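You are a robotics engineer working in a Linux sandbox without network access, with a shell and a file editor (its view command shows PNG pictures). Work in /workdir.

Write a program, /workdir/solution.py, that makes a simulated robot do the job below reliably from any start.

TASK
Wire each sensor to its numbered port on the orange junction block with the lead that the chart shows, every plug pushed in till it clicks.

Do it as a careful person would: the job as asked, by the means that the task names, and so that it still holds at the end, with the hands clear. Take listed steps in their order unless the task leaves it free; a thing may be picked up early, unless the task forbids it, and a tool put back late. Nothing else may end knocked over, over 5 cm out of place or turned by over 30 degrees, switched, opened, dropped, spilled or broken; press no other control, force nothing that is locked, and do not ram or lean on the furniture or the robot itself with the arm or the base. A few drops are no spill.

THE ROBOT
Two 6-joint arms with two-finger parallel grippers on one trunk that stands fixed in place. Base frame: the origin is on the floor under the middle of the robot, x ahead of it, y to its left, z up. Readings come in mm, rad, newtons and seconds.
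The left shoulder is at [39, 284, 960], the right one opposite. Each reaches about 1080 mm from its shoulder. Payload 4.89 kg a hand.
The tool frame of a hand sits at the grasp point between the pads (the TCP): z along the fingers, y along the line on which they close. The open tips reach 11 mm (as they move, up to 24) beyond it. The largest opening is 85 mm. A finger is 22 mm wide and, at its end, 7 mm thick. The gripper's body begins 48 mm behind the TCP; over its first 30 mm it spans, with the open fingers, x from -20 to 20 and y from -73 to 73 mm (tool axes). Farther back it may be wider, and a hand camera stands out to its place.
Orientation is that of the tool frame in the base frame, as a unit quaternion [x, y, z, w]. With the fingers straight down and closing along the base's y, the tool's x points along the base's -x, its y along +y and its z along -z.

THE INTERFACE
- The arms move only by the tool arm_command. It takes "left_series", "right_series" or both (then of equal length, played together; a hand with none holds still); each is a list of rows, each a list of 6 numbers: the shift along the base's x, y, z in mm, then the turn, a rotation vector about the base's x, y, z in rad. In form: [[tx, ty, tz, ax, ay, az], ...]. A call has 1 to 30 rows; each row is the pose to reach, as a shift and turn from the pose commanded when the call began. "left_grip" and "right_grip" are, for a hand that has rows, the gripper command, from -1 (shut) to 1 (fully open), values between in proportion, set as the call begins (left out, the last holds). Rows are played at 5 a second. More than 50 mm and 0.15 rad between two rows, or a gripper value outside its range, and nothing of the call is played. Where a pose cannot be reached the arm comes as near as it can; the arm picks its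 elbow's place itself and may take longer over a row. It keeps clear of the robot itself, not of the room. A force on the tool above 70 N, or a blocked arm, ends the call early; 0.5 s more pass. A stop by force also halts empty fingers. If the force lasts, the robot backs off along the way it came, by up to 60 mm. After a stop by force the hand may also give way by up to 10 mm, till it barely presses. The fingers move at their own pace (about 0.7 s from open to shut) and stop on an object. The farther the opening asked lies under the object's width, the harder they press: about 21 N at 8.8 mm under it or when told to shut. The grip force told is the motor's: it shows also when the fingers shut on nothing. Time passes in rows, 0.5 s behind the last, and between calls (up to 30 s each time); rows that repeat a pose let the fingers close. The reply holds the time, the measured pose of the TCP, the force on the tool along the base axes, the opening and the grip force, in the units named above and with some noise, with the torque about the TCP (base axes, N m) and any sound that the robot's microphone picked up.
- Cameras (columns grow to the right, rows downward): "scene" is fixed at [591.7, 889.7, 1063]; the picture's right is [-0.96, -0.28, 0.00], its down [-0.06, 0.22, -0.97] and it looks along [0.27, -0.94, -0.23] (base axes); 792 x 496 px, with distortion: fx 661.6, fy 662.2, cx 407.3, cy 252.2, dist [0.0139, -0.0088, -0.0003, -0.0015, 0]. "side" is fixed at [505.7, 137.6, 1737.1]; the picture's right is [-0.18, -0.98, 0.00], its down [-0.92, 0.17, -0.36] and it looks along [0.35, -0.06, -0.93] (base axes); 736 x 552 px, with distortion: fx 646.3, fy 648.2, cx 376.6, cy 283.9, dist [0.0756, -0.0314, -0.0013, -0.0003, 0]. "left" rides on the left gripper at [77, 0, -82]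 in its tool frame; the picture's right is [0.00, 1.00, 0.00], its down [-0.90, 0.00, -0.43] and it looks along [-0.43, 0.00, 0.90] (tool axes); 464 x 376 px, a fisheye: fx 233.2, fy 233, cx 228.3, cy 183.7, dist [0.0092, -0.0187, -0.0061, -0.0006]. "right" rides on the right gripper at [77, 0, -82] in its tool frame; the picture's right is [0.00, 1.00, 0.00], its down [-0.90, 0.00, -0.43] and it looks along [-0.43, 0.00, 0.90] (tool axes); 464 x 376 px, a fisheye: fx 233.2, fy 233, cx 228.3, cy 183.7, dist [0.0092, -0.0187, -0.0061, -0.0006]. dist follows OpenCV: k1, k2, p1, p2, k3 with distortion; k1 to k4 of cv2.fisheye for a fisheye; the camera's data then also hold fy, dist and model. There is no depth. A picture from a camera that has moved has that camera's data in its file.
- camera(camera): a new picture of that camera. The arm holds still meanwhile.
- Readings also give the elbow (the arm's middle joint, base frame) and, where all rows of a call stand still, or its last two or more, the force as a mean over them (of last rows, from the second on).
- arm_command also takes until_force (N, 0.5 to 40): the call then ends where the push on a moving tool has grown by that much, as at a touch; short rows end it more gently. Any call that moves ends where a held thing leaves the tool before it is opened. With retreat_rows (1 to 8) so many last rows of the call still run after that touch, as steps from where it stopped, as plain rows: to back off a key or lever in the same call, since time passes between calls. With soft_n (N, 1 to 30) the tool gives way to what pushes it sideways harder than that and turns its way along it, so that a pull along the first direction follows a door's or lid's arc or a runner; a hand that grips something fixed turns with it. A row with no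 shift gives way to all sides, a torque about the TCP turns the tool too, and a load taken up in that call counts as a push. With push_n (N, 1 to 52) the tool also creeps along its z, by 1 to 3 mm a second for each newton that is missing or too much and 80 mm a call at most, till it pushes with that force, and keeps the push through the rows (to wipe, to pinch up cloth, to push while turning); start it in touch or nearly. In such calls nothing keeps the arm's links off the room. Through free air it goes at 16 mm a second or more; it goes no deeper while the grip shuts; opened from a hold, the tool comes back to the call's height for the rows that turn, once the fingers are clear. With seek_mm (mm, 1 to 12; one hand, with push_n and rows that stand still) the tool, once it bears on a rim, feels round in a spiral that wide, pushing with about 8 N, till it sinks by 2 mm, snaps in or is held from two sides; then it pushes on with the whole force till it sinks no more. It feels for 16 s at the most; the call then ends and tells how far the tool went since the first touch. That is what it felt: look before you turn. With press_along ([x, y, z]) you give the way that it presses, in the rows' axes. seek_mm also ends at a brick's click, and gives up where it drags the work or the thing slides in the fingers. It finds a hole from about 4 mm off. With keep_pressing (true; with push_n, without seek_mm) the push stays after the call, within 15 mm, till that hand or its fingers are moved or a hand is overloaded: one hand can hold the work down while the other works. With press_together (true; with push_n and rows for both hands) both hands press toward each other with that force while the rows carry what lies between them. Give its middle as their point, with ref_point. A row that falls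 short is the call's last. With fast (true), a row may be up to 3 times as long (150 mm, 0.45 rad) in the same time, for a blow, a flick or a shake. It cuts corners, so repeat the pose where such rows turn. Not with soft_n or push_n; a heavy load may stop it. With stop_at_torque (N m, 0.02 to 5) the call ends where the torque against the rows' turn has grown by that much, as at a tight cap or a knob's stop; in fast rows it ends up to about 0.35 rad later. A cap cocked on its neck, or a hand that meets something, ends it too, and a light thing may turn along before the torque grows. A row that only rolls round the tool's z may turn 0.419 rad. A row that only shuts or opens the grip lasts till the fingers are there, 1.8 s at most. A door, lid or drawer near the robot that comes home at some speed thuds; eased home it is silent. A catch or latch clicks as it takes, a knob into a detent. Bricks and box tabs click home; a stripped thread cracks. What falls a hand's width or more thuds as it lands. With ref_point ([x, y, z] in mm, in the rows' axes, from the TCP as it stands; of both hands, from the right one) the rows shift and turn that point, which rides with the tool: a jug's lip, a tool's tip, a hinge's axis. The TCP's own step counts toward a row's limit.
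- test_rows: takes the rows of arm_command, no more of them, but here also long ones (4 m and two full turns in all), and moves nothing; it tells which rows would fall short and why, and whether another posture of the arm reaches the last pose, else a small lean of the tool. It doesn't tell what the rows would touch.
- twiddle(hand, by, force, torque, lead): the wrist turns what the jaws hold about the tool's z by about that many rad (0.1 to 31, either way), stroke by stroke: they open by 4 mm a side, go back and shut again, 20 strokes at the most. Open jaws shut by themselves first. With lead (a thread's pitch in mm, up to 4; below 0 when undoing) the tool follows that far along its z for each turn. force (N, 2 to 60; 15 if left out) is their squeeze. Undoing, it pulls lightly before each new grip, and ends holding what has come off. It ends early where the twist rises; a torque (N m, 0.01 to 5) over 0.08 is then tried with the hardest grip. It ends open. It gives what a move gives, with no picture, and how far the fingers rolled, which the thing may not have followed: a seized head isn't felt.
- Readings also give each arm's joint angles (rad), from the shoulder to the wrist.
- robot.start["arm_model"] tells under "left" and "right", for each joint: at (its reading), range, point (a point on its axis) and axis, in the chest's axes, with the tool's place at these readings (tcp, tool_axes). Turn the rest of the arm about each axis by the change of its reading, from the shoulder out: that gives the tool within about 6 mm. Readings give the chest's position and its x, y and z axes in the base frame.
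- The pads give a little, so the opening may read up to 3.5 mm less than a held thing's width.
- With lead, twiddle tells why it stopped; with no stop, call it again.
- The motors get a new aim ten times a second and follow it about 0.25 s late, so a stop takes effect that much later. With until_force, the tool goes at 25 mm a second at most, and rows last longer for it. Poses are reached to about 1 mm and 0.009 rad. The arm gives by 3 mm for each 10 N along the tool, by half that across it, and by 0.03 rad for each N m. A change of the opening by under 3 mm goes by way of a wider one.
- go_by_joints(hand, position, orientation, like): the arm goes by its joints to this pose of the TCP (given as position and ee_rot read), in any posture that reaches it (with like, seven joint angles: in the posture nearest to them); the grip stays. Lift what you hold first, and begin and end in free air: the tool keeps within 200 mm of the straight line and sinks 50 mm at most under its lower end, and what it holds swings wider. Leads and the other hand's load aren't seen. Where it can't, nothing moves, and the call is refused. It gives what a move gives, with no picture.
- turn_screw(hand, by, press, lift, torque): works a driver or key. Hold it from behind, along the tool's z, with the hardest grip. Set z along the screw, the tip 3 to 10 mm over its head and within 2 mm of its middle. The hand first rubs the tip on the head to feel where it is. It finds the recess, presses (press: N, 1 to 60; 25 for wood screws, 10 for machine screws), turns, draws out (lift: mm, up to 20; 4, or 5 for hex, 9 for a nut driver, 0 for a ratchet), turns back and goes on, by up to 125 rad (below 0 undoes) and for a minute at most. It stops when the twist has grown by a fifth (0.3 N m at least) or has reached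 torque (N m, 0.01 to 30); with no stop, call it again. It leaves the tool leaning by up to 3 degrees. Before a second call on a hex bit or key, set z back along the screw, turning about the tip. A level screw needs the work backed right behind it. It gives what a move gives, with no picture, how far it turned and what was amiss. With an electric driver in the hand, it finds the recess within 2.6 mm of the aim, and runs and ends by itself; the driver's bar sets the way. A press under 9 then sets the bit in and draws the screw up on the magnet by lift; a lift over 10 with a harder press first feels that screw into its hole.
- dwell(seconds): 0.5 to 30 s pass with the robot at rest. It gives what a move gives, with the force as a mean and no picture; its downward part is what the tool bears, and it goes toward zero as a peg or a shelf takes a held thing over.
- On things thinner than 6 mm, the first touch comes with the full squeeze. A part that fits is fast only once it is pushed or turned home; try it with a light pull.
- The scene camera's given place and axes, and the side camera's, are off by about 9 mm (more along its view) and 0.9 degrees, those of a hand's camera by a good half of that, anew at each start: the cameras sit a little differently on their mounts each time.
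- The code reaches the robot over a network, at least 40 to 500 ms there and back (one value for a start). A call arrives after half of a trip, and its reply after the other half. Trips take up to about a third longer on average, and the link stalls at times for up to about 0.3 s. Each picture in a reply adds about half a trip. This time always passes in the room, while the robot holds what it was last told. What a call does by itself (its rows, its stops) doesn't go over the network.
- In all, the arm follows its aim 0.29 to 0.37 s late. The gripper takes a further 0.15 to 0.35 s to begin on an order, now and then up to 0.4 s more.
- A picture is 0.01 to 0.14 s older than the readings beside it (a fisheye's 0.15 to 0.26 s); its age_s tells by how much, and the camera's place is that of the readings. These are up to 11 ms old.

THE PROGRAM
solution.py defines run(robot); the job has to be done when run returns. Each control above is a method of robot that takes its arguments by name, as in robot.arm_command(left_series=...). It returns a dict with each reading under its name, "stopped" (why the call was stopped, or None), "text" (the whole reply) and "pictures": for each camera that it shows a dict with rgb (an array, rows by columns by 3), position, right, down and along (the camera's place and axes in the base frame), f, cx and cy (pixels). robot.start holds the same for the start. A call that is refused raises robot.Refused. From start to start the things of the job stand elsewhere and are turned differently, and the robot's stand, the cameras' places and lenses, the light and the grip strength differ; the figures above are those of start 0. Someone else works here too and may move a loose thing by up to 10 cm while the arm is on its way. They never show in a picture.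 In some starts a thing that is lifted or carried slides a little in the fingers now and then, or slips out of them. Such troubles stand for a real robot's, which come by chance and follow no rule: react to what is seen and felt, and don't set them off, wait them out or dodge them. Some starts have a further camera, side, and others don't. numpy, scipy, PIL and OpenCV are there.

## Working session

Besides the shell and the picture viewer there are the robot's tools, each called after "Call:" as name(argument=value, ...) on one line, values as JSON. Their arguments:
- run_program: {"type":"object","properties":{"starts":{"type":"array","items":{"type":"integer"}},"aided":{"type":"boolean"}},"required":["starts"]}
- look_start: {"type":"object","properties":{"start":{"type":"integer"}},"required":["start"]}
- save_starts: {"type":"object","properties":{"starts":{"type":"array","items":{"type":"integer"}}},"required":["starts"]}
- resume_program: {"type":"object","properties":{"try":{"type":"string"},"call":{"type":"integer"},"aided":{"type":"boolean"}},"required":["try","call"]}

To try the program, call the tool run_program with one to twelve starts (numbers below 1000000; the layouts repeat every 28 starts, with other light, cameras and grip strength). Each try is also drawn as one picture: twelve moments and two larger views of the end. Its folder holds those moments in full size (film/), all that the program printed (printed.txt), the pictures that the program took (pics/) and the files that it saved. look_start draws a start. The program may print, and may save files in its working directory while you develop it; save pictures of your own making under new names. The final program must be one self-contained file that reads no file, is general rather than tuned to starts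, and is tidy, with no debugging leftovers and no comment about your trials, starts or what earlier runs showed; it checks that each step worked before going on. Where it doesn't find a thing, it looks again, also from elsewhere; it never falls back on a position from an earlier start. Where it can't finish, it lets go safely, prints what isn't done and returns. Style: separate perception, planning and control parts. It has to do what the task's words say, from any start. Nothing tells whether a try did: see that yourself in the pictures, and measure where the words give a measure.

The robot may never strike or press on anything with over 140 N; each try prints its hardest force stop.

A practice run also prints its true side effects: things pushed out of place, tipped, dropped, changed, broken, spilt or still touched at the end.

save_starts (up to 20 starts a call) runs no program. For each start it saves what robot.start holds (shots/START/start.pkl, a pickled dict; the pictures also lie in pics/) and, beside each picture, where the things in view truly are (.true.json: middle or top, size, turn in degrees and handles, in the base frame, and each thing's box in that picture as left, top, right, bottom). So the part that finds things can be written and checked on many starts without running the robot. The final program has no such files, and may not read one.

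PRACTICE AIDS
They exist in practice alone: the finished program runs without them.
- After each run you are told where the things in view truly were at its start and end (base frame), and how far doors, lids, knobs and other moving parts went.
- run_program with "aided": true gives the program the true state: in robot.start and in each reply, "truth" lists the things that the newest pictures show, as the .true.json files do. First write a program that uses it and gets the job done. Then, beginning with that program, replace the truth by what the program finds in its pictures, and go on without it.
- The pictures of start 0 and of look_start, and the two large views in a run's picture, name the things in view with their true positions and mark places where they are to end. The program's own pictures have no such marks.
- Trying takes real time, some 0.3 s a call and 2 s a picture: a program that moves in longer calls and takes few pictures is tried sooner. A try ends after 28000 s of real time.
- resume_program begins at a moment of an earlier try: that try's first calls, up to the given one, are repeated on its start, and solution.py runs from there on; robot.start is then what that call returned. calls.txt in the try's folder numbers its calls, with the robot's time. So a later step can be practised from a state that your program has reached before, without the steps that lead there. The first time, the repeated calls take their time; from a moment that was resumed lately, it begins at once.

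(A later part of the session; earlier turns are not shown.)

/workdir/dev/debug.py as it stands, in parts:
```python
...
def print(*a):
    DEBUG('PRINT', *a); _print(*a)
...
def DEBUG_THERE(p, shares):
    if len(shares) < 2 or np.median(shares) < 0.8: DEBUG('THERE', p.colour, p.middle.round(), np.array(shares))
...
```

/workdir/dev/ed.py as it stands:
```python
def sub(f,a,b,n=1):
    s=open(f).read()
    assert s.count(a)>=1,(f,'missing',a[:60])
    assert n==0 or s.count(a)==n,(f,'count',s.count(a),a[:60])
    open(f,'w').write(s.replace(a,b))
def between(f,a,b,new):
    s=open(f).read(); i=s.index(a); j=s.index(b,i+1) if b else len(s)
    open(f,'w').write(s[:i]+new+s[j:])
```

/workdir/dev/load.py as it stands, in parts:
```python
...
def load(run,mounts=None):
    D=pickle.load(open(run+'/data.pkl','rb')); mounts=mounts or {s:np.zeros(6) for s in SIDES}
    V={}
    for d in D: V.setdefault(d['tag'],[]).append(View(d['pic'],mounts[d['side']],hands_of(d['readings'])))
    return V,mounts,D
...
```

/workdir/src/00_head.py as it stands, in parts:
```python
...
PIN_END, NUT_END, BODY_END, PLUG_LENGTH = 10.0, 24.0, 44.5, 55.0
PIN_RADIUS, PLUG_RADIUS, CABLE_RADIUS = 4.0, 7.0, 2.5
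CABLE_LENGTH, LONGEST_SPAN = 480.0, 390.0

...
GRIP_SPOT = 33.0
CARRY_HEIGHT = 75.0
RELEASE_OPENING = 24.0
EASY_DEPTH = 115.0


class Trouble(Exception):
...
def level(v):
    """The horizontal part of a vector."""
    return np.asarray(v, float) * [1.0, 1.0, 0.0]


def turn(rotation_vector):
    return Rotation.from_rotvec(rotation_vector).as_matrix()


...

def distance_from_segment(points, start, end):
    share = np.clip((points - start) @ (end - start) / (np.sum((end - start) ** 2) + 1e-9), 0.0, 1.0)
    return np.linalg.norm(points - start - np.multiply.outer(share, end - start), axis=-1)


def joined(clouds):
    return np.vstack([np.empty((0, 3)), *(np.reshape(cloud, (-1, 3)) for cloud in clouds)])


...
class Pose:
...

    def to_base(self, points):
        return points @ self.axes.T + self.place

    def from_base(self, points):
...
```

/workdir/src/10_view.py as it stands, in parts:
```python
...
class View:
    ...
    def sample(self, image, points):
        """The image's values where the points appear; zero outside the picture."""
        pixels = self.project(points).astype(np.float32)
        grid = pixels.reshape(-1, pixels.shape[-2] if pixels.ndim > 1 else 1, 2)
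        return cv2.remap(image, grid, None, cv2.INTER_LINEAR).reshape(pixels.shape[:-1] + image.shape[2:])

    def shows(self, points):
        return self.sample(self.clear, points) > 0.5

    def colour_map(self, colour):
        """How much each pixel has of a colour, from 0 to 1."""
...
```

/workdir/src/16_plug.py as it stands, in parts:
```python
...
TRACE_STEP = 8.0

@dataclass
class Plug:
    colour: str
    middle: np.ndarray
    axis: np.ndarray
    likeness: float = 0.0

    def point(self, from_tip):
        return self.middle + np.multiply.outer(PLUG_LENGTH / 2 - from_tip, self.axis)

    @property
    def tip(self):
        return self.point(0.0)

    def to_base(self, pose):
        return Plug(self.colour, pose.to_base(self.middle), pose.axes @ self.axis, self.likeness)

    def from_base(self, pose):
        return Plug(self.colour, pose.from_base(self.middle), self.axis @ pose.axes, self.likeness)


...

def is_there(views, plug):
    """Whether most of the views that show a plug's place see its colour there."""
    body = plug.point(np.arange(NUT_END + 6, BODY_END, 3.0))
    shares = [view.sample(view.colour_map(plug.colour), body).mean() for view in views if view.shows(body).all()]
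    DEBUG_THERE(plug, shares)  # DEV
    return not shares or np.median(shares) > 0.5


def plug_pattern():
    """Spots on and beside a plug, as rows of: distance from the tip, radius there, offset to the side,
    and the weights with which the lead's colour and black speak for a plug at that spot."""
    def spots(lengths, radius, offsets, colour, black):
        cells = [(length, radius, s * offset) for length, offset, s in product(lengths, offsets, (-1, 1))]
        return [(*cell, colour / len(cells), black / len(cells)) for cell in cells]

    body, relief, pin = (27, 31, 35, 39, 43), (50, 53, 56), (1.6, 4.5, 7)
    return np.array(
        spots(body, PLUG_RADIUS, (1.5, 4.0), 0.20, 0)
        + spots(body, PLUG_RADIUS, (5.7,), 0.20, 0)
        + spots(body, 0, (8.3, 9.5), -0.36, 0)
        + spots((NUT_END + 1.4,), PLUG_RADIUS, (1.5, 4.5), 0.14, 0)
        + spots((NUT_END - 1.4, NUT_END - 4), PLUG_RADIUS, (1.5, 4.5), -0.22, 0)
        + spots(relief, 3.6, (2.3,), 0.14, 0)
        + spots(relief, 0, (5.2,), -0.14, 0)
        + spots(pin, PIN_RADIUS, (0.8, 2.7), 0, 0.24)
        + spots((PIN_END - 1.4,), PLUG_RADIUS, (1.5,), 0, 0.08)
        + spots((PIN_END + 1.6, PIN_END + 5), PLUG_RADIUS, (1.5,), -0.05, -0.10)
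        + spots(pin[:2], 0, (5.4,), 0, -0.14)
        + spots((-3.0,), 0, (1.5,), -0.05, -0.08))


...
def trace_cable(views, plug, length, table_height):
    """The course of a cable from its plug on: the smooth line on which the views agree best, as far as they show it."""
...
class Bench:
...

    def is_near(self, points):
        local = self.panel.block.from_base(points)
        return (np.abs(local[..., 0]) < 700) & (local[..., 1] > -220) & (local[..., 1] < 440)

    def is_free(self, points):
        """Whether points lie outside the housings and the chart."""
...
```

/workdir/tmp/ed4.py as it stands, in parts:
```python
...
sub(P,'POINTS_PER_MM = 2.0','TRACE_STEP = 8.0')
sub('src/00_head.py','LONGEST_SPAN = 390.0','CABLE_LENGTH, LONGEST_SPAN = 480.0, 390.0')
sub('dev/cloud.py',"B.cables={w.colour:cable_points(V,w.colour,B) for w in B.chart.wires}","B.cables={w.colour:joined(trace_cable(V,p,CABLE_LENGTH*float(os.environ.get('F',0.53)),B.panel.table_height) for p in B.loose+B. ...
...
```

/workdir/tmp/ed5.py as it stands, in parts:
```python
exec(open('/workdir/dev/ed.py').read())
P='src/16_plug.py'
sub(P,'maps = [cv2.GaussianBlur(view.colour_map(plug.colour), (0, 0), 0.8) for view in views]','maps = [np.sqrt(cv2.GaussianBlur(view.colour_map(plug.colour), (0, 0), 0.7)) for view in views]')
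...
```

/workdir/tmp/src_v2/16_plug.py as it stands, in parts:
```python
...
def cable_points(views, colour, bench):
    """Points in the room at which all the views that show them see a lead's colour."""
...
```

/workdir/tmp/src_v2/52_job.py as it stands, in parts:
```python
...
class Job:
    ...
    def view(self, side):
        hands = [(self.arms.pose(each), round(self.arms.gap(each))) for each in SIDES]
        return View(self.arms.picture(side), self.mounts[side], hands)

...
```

View /workdir/tmp/a.png

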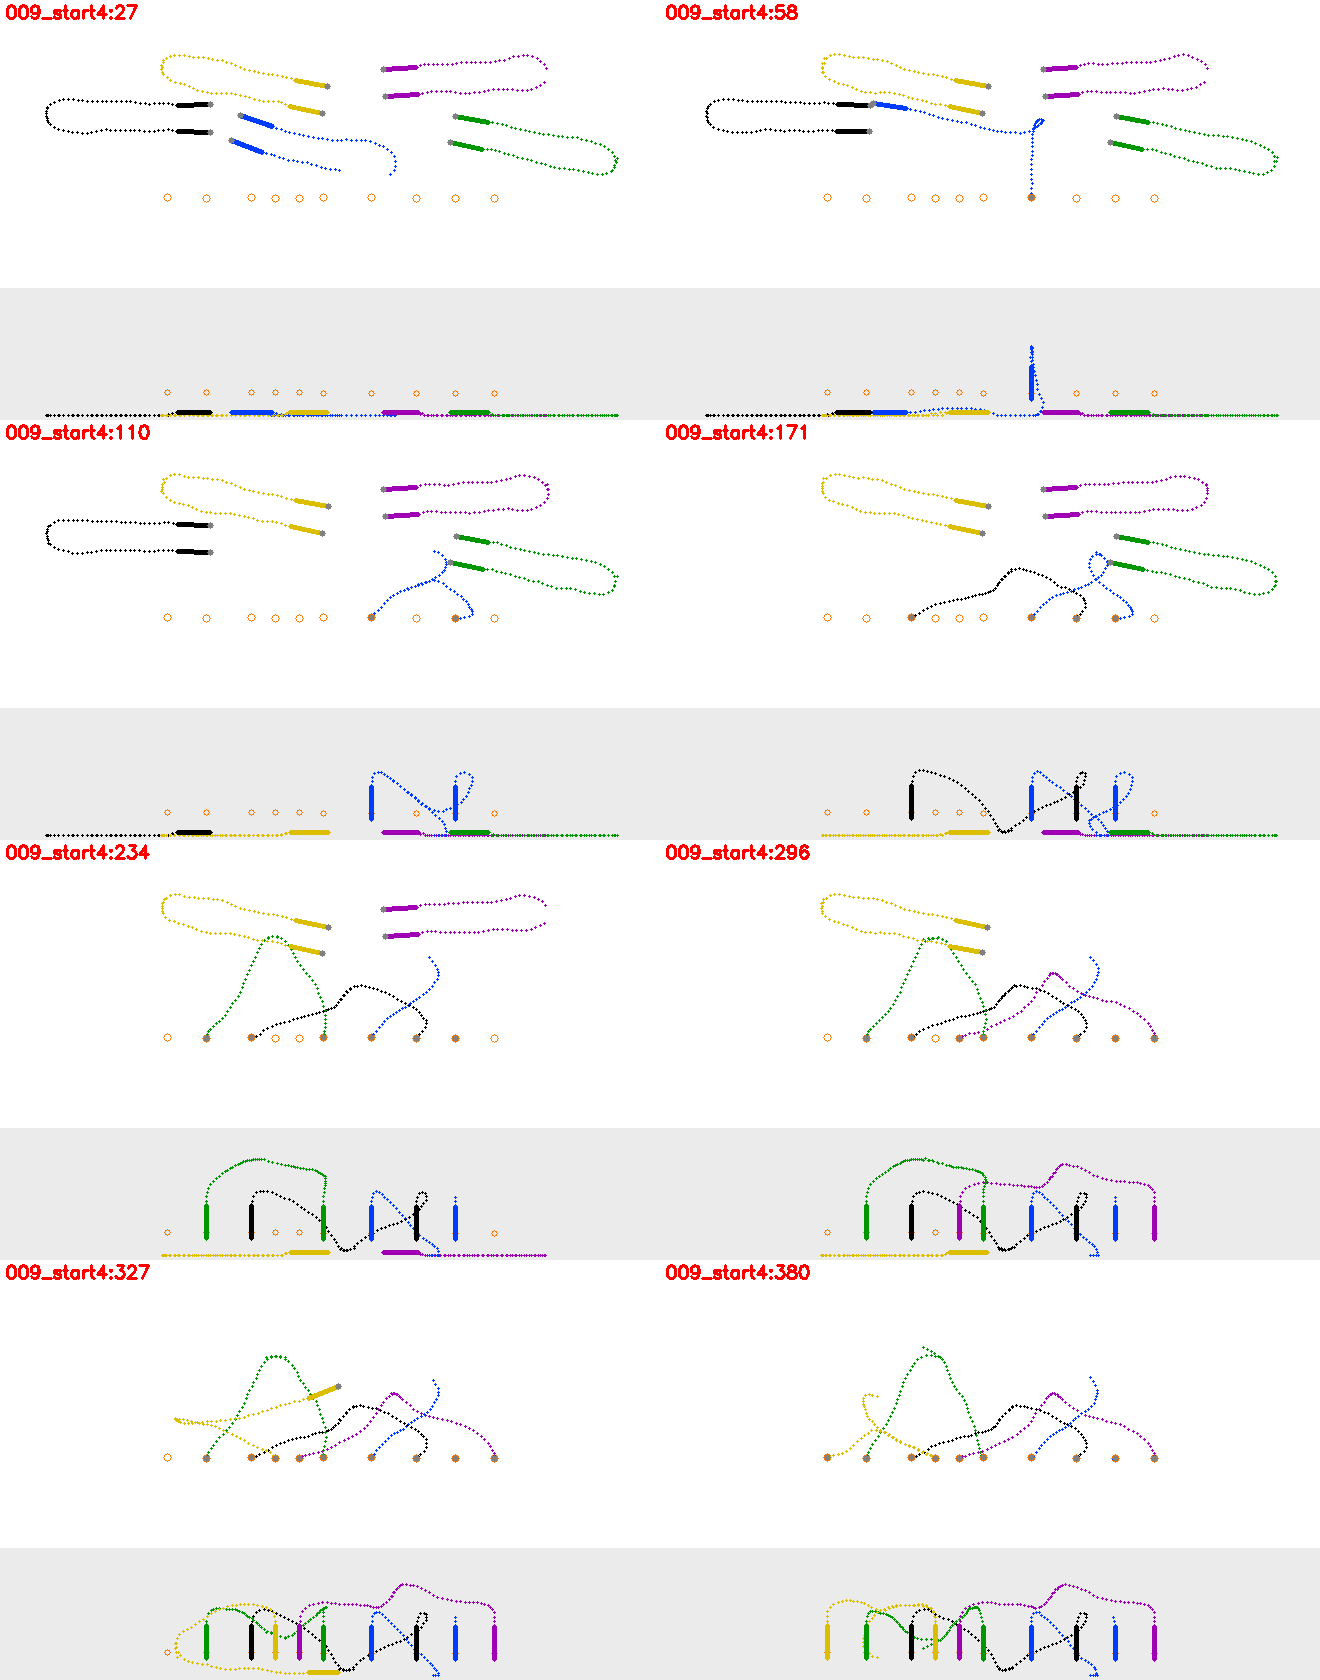

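View /workdir/runs/009_start4/film.png

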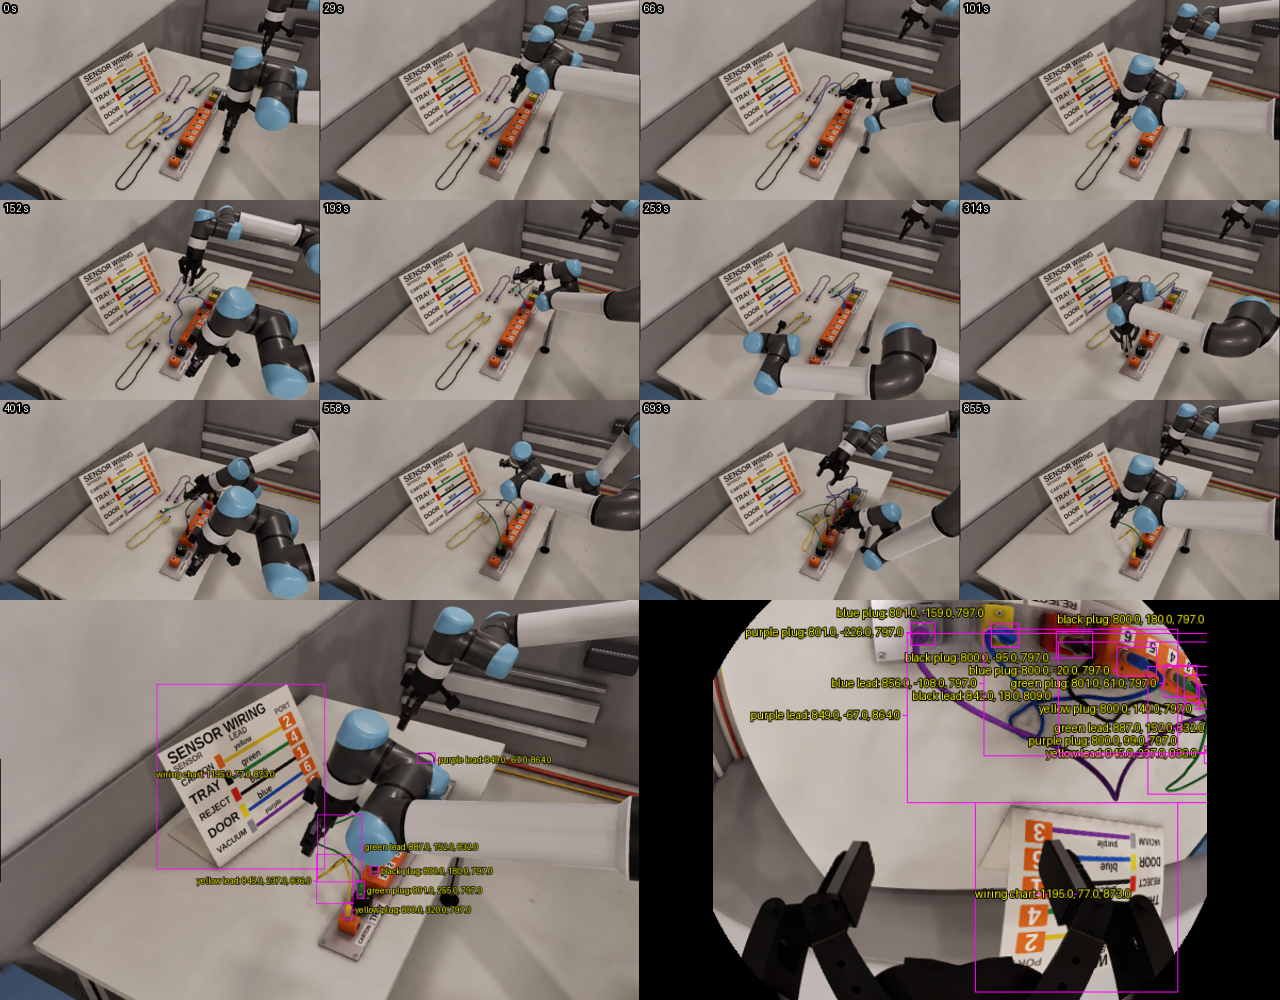

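```bash
cd /workdir && for r in 0 1 2 4 5; do echo "start $r: $(grep -h ' gap ' runs/009_start$r/log.txt | awk '{printf "%s ", $4}') | $(grep -h ' gap ' runs/009_start$r/log.txt | head -1 | awk '{print $5}')"; grep -h "PRINT\|heard" runs/009_start$r/log.txt | grep -v snap | cut -c1-110; echo "  dang: $(grep -h ' held ' runs/009_start$r/log.txt | sed 's/.*dang \([0-9.]*\).*/\1/' | tr '\n' ' ')"; done; python3 - <<'E'
import pickle,glob,json,numpy as np
for s in range(14):
    T={}
    for f in glob.glob(f'/workdir/shots/{s}/pics/*.true.json')+glob.glob(f'/workdir/shots/{s}/*.true.json'):
        d=json.load(open(f)); d=d if isinstance(d,list) else d.get('things',d)
        for t in d: T[(t['name'],tuple(t.get('centre',[])))]=t
    P=[(k[0][:3],k[1]) for k in T if 'plug' in k[0]]
    print(s,' '.join(f"{c}({min(p[0] for n,p in P if n==c):.0f},{np.mean([p[1] for n,p in P if n==c]):.0f})" for c in sorted({n for n,_ in P})))
E
```

```text
start 0: 14.4 14.3 14.4 3.5 14.6 14.5 14.6 14.4 3.7 14.5 14.3 3.7 14.5 3.2 15.7  | 20.6
[125 252s] PRINT Trying again: the fingers stopped 3.5 mm apart at the black lead.
[142 296s] PRINT Trying again: the fingers met something beside the black plug.
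[159 335s] PRINT Trying again: the fingers met something beside the black plug.
[176 383s] PRINT Trying again: the fingers met something beside the black plug.
[312 704s] heard pop
[326 723s] heard thud
[331 766s] PRINT Trying again: the green plug is not where it was.
[438 1045s] PRINT Trying again: there is no room to take the green plug.
[458 1093s] PRINT Trying again: there is no room to take the green plug.
[544 1302s] PRINT Trying again: the black plug is not where it was.
[570 1378s] heard pop
[606 1474s] PRINT Not wired: ['black']
  dang: 1.2 1.0 1.8 0.7 0.4 2.4 1.8 1.9 0.7 0.8 5.7 
start 1: 14.3 14.8 14.1 14.4 14.4 14.4 14.3 14.3 14.5 14.7 15.1 14.5 15.8 2.8  | 38.6
[44 84s] PRINT Trying again: the green plug cannot be put in as it is held.
[106 212s] heard pop
[205 462s] heard pop
[391 891s] PRINT Trying again: the fingers met something beside the blue plug.
[394 894s] heard pop, pop
[529 1246s] PRINT Trying again: there is no room to take the purple plug.
[556 1330s] heard pop
[579 1379s] PRINT Trying again: the purple plug is not where it was.
[599 1413s] PRINT Trying again: the purple plug is not where it was.
[619 1445s] PRINT Trying again: the purple plug is not where it was.
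[639 1478s] PRINT Trying again: the purple plug is not where it was.
[659 1512s] PRINT Trying again: the purple plug is not where it was.
[679 1547s] PRINT Trying again: the purple plug is not where it was.
[681 1551s] PRINT Not wired: ['purple', 'blue']
  dang: 6.2 2.7 5.4 0.5 1.4 5.0 2.7 2.1 1.2 1.6 1.0 0.5 1.9 
start 2: 14.5 3.8 14.5 14.5 3.3 15.6 14.2 14.3 15.7 14.6 14.6 14.4 3.5 14.4 18.3 17.1 3.8 14.5 3.1 14.9  | 28.9
[238 592s] heard pop
[433 1140s] PRINT Trying again: the fingers stopped 18.3 mm apart at the green lead.
[451 1182s] PRINT Trying again: the fingers stopped 17.1 mm apart at the green lead.
[471 1225s] heard pop
[568 1494s] PRINT Not wired: []
  dang: 1.0 1.3 0.9 1.1 0.3 0.6 1.9 1.3 1.0 1.0 0.6 2.7 
start 4: 14.5 3.4 14.2 14.4 14.3 14.3 14.4 14.3 14.3 14.5 14.6 14.6  | 43.5
[380 855s] PRINT Not wired: []
  dang: 1.5 0.4 0.7 1.8 2.3 0.6 16.4 1.7 7.4 0.7 
start 5: 14.3 14.0 14.3 14.4 14.5 14.4 3.6 14.8 14.3 14.4 14.4 14.5  | 40.7
[209 445s] PRINT Trying again: the fingers stopped 3.6 mm apart at the black lead.
[293 638s] heard pop
[396 861s] PRINT Not wired: ['purple', 'green']
  dang: 1.5 0.2 1.3 1.5 0.4 3.5 0.9 2.1 1.5 0.6 
0 bla(913,258) blu(873,131) gre(879,-182) pur(974,-59) yel(974,158)
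1 bla(812,310) blu(817,58) gre(830,-161) pur(931,-142) yel(914,242)
2 bla(844,188) blu(815,18) gre(834,-238) pur(905,-102) yel(908,-9)
3 bla(826,189) blu(882,-43) gre(823,-272) pur(910,-262) yel(932,20)
4 bla(910,276) blu(886,180) gre(887,-182) pur(971,-68) yel(947,84)
5 bla(870,192) blu(870,103) gre(891,-220) pur(966,-58) yel(975,32)
6 bla(825,314) blu(853,202) gre(815,-116) pur(909,94) yel(944,248)
7 bla(825,147) blu(863,-0) gre(842,-276) pur(917,-90) yel(914,150)
8 bla(905,98) blu(872,-34) gre(863,-338) pur(971,-267) yel(999,-90)
9 bla(843,184) blu(911,-17) gre(900,-280) pur(960,-158) yel(968,125)
10 bla(879,291) blu(864,156) gre(894,-155) pur(948,-62) yel(961,149)
11 bla(852,205) blu(899,-7) gre(848,-243) pur(926,-176) yel(926,99)
12 bla(889,117) blu(885,-22) gre(885,-326) pur(959,-240) yel(977,-44)
13 bla(818,169) blu(830,-27) gre(849,-267) pur(908,-91) yel(925,22)
```

```bash
cd /workdir && cp -r src tmp/src_v2b && python3 - <<'E'
exec(open('dev/ed.py').read())
f='src/00_head.py'
sub(f,'''CABLE_LENGTH, LONGEST_SPAN = 480.0, 390.0''','''CABLE_LENGTH = 480.0''')
sub(f,'''CARRY_HEIGHT = 75.0
RELEASE_OPENING = 24.0
EASY_DEPTH = 115.0
''','''RELEASE_OPENING = 24.0
SLACK_SHARE = 0.8
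FREE_HEIGHT = 250.0
''')
sub(f,'''def distance_from_segment(points, start, end):
    share = np.clip((points - start) @ (end - start) / (np.sum((end - start) ** 2) + 1e-9), 0.0, 1.0)
    return np.linalg.norm(points - start - np.multiply.outer(share, end - start), axis=-1)


''','')
sub(f,'''    def to_base(self, points):
        return points @ self.axes.T + self.place
''','''    def turned(self, rotation_vector, pivot):
        rotation = turn(rotation_vector)
        return Pose(pivot + rotation @ (self.place - pivot), rotation @ self.axes)

    def to_base(self, points):
        return points @ self.axes.T + self.place
''')
f='src/12_panel.py'
sub(f,'''    @property
    def away(self):''','''    @property
    def rightward(self):
        return self.block.axes[:, 0]

    @property
    def away(self):''')
f='src/16_plug.py'
sub(f,'''@dataclass
class Plug:
    colour: str
    middle: np.ndarray
    axis: np.ndarray
    likeness: float = 0.0
''','''@dataclass(eq=False)
class Plug:
    """A plug with its axis toward the tip. `cable` holds points of its cable, a trace step apart."""
    colour: str
    middle: np.ndarray
    axis: np.ndarray
    likeness: float = 0.0
    cable: np.ndarray = field(default_factory=lambda: np.empty((0, 3)))
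''')
between(f,'def is_there','def plug_pattern','''def is_there(views, plug):
    """Whether the views that show a plug's place see its colour there, though other leads may hide it from some."""
    body = plug.point(np.arange(NUT_END + 6, BODY_END, 3.0))
    shares = sorted(view.sample(view.colour_map(plug.colour), body).mean() for view in views if view.shows(body).all())
    DEBUG_THERE(plug, shares)  # DEV
    return len(shares) < 2 or (shares[-2] > 0.5 and np.mean(shares) > 0.3)


''')
between(f,'@dataclass\nclass Bench','    @property\n    def plug_height','''def cable_points(cables):
    """The points of several traced cables, filled in to one for every 2 mm."""
    return joined(np.linspace(cable[:-1], cable[1:], int(TRACE_STEP / 2), endpoint=False) for cable in cables)


def area_distance(plugs, points):
    """How far points lie, seen from above, outside the area that some plugs and their cables span."""
    corners = joined([*(plug.tip for plug in plugs), *(plug.cable for plug in plugs)])
    hull = cv2.convexHull(corners[:, :2].astype(np.float32))
    return np.array([-cv2.pointPolygonTest(hull, (float(x), float(y)), True) for x, y, _ in joined([points])])


def passes_under(plug, loop):
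    """Whether a plug or its cable lies under the cable of a wired lead."""
    own = joined([plug.point(np.arange(0.0, PLUG_LENGTH, 3)), cable_points([plug.cable])])
    offsets = cable_points(end.cable for end in loop)[:, None] - own
    return bool(np.any((np.linalg.norm(offsets[..., :2], axis=-1) < 4) & (offsets[..., 2] > -3)))


@dataclass
class Bench:
    """What is known of the things on the table."""
    panel: Panel
    chart: Chart
    seated: list = field(default_factory=list)
    loose: list = field(default_factory=list)

    @property
    def plugs(self):
        return self.seated + self.loose

    def seated_of(self, colour):
        return [plug for plug in self.seated if plug.colour == colour]

    def loose_of(self, colour):
        return [plug for plug in self.loose if plug.colour == colour]

    @property
    def loops(self):
        """The two plugs of each wired lead."""
        return [self.seated_of(wire.colour) for wire in self.chart.wires if not self.open_sockets(wire)]

    def open_sockets(self, wire):
        return [socket for socket in wire.sockets
                if all(np.linalg.norm(level(plug.middle - socket)) > 10 for plug in self.seated)]

    def trace_cables(self, views):
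        """Follow each cable from both ends to its middle, or all the way if only one end is known."""
        for plug in self.plugs:
            share = 0.53 if sum(other.colour == plug.colour for other in self.plugs) > 1 else 1.0
            plug.cable = trace_cable(views, plug, share * CABLE_LENGTH, self.panel.table_height)

''')
sub(f,'''    def is_near(self, points):
        local = self.panel.block.from_base(points)
        return (np.abs(local[..., 0]) < 700) & (local[..., 1] > -220) & (local[..., 1] < 440)

''','')
E
grep -n "is_near\|distance_from_segment" src/*.py
```

```text
src/32_plan.py:166:    heights = np.sort(points[distance_from_segment(level(points), level(start), level(end)) < 130, 2])
```

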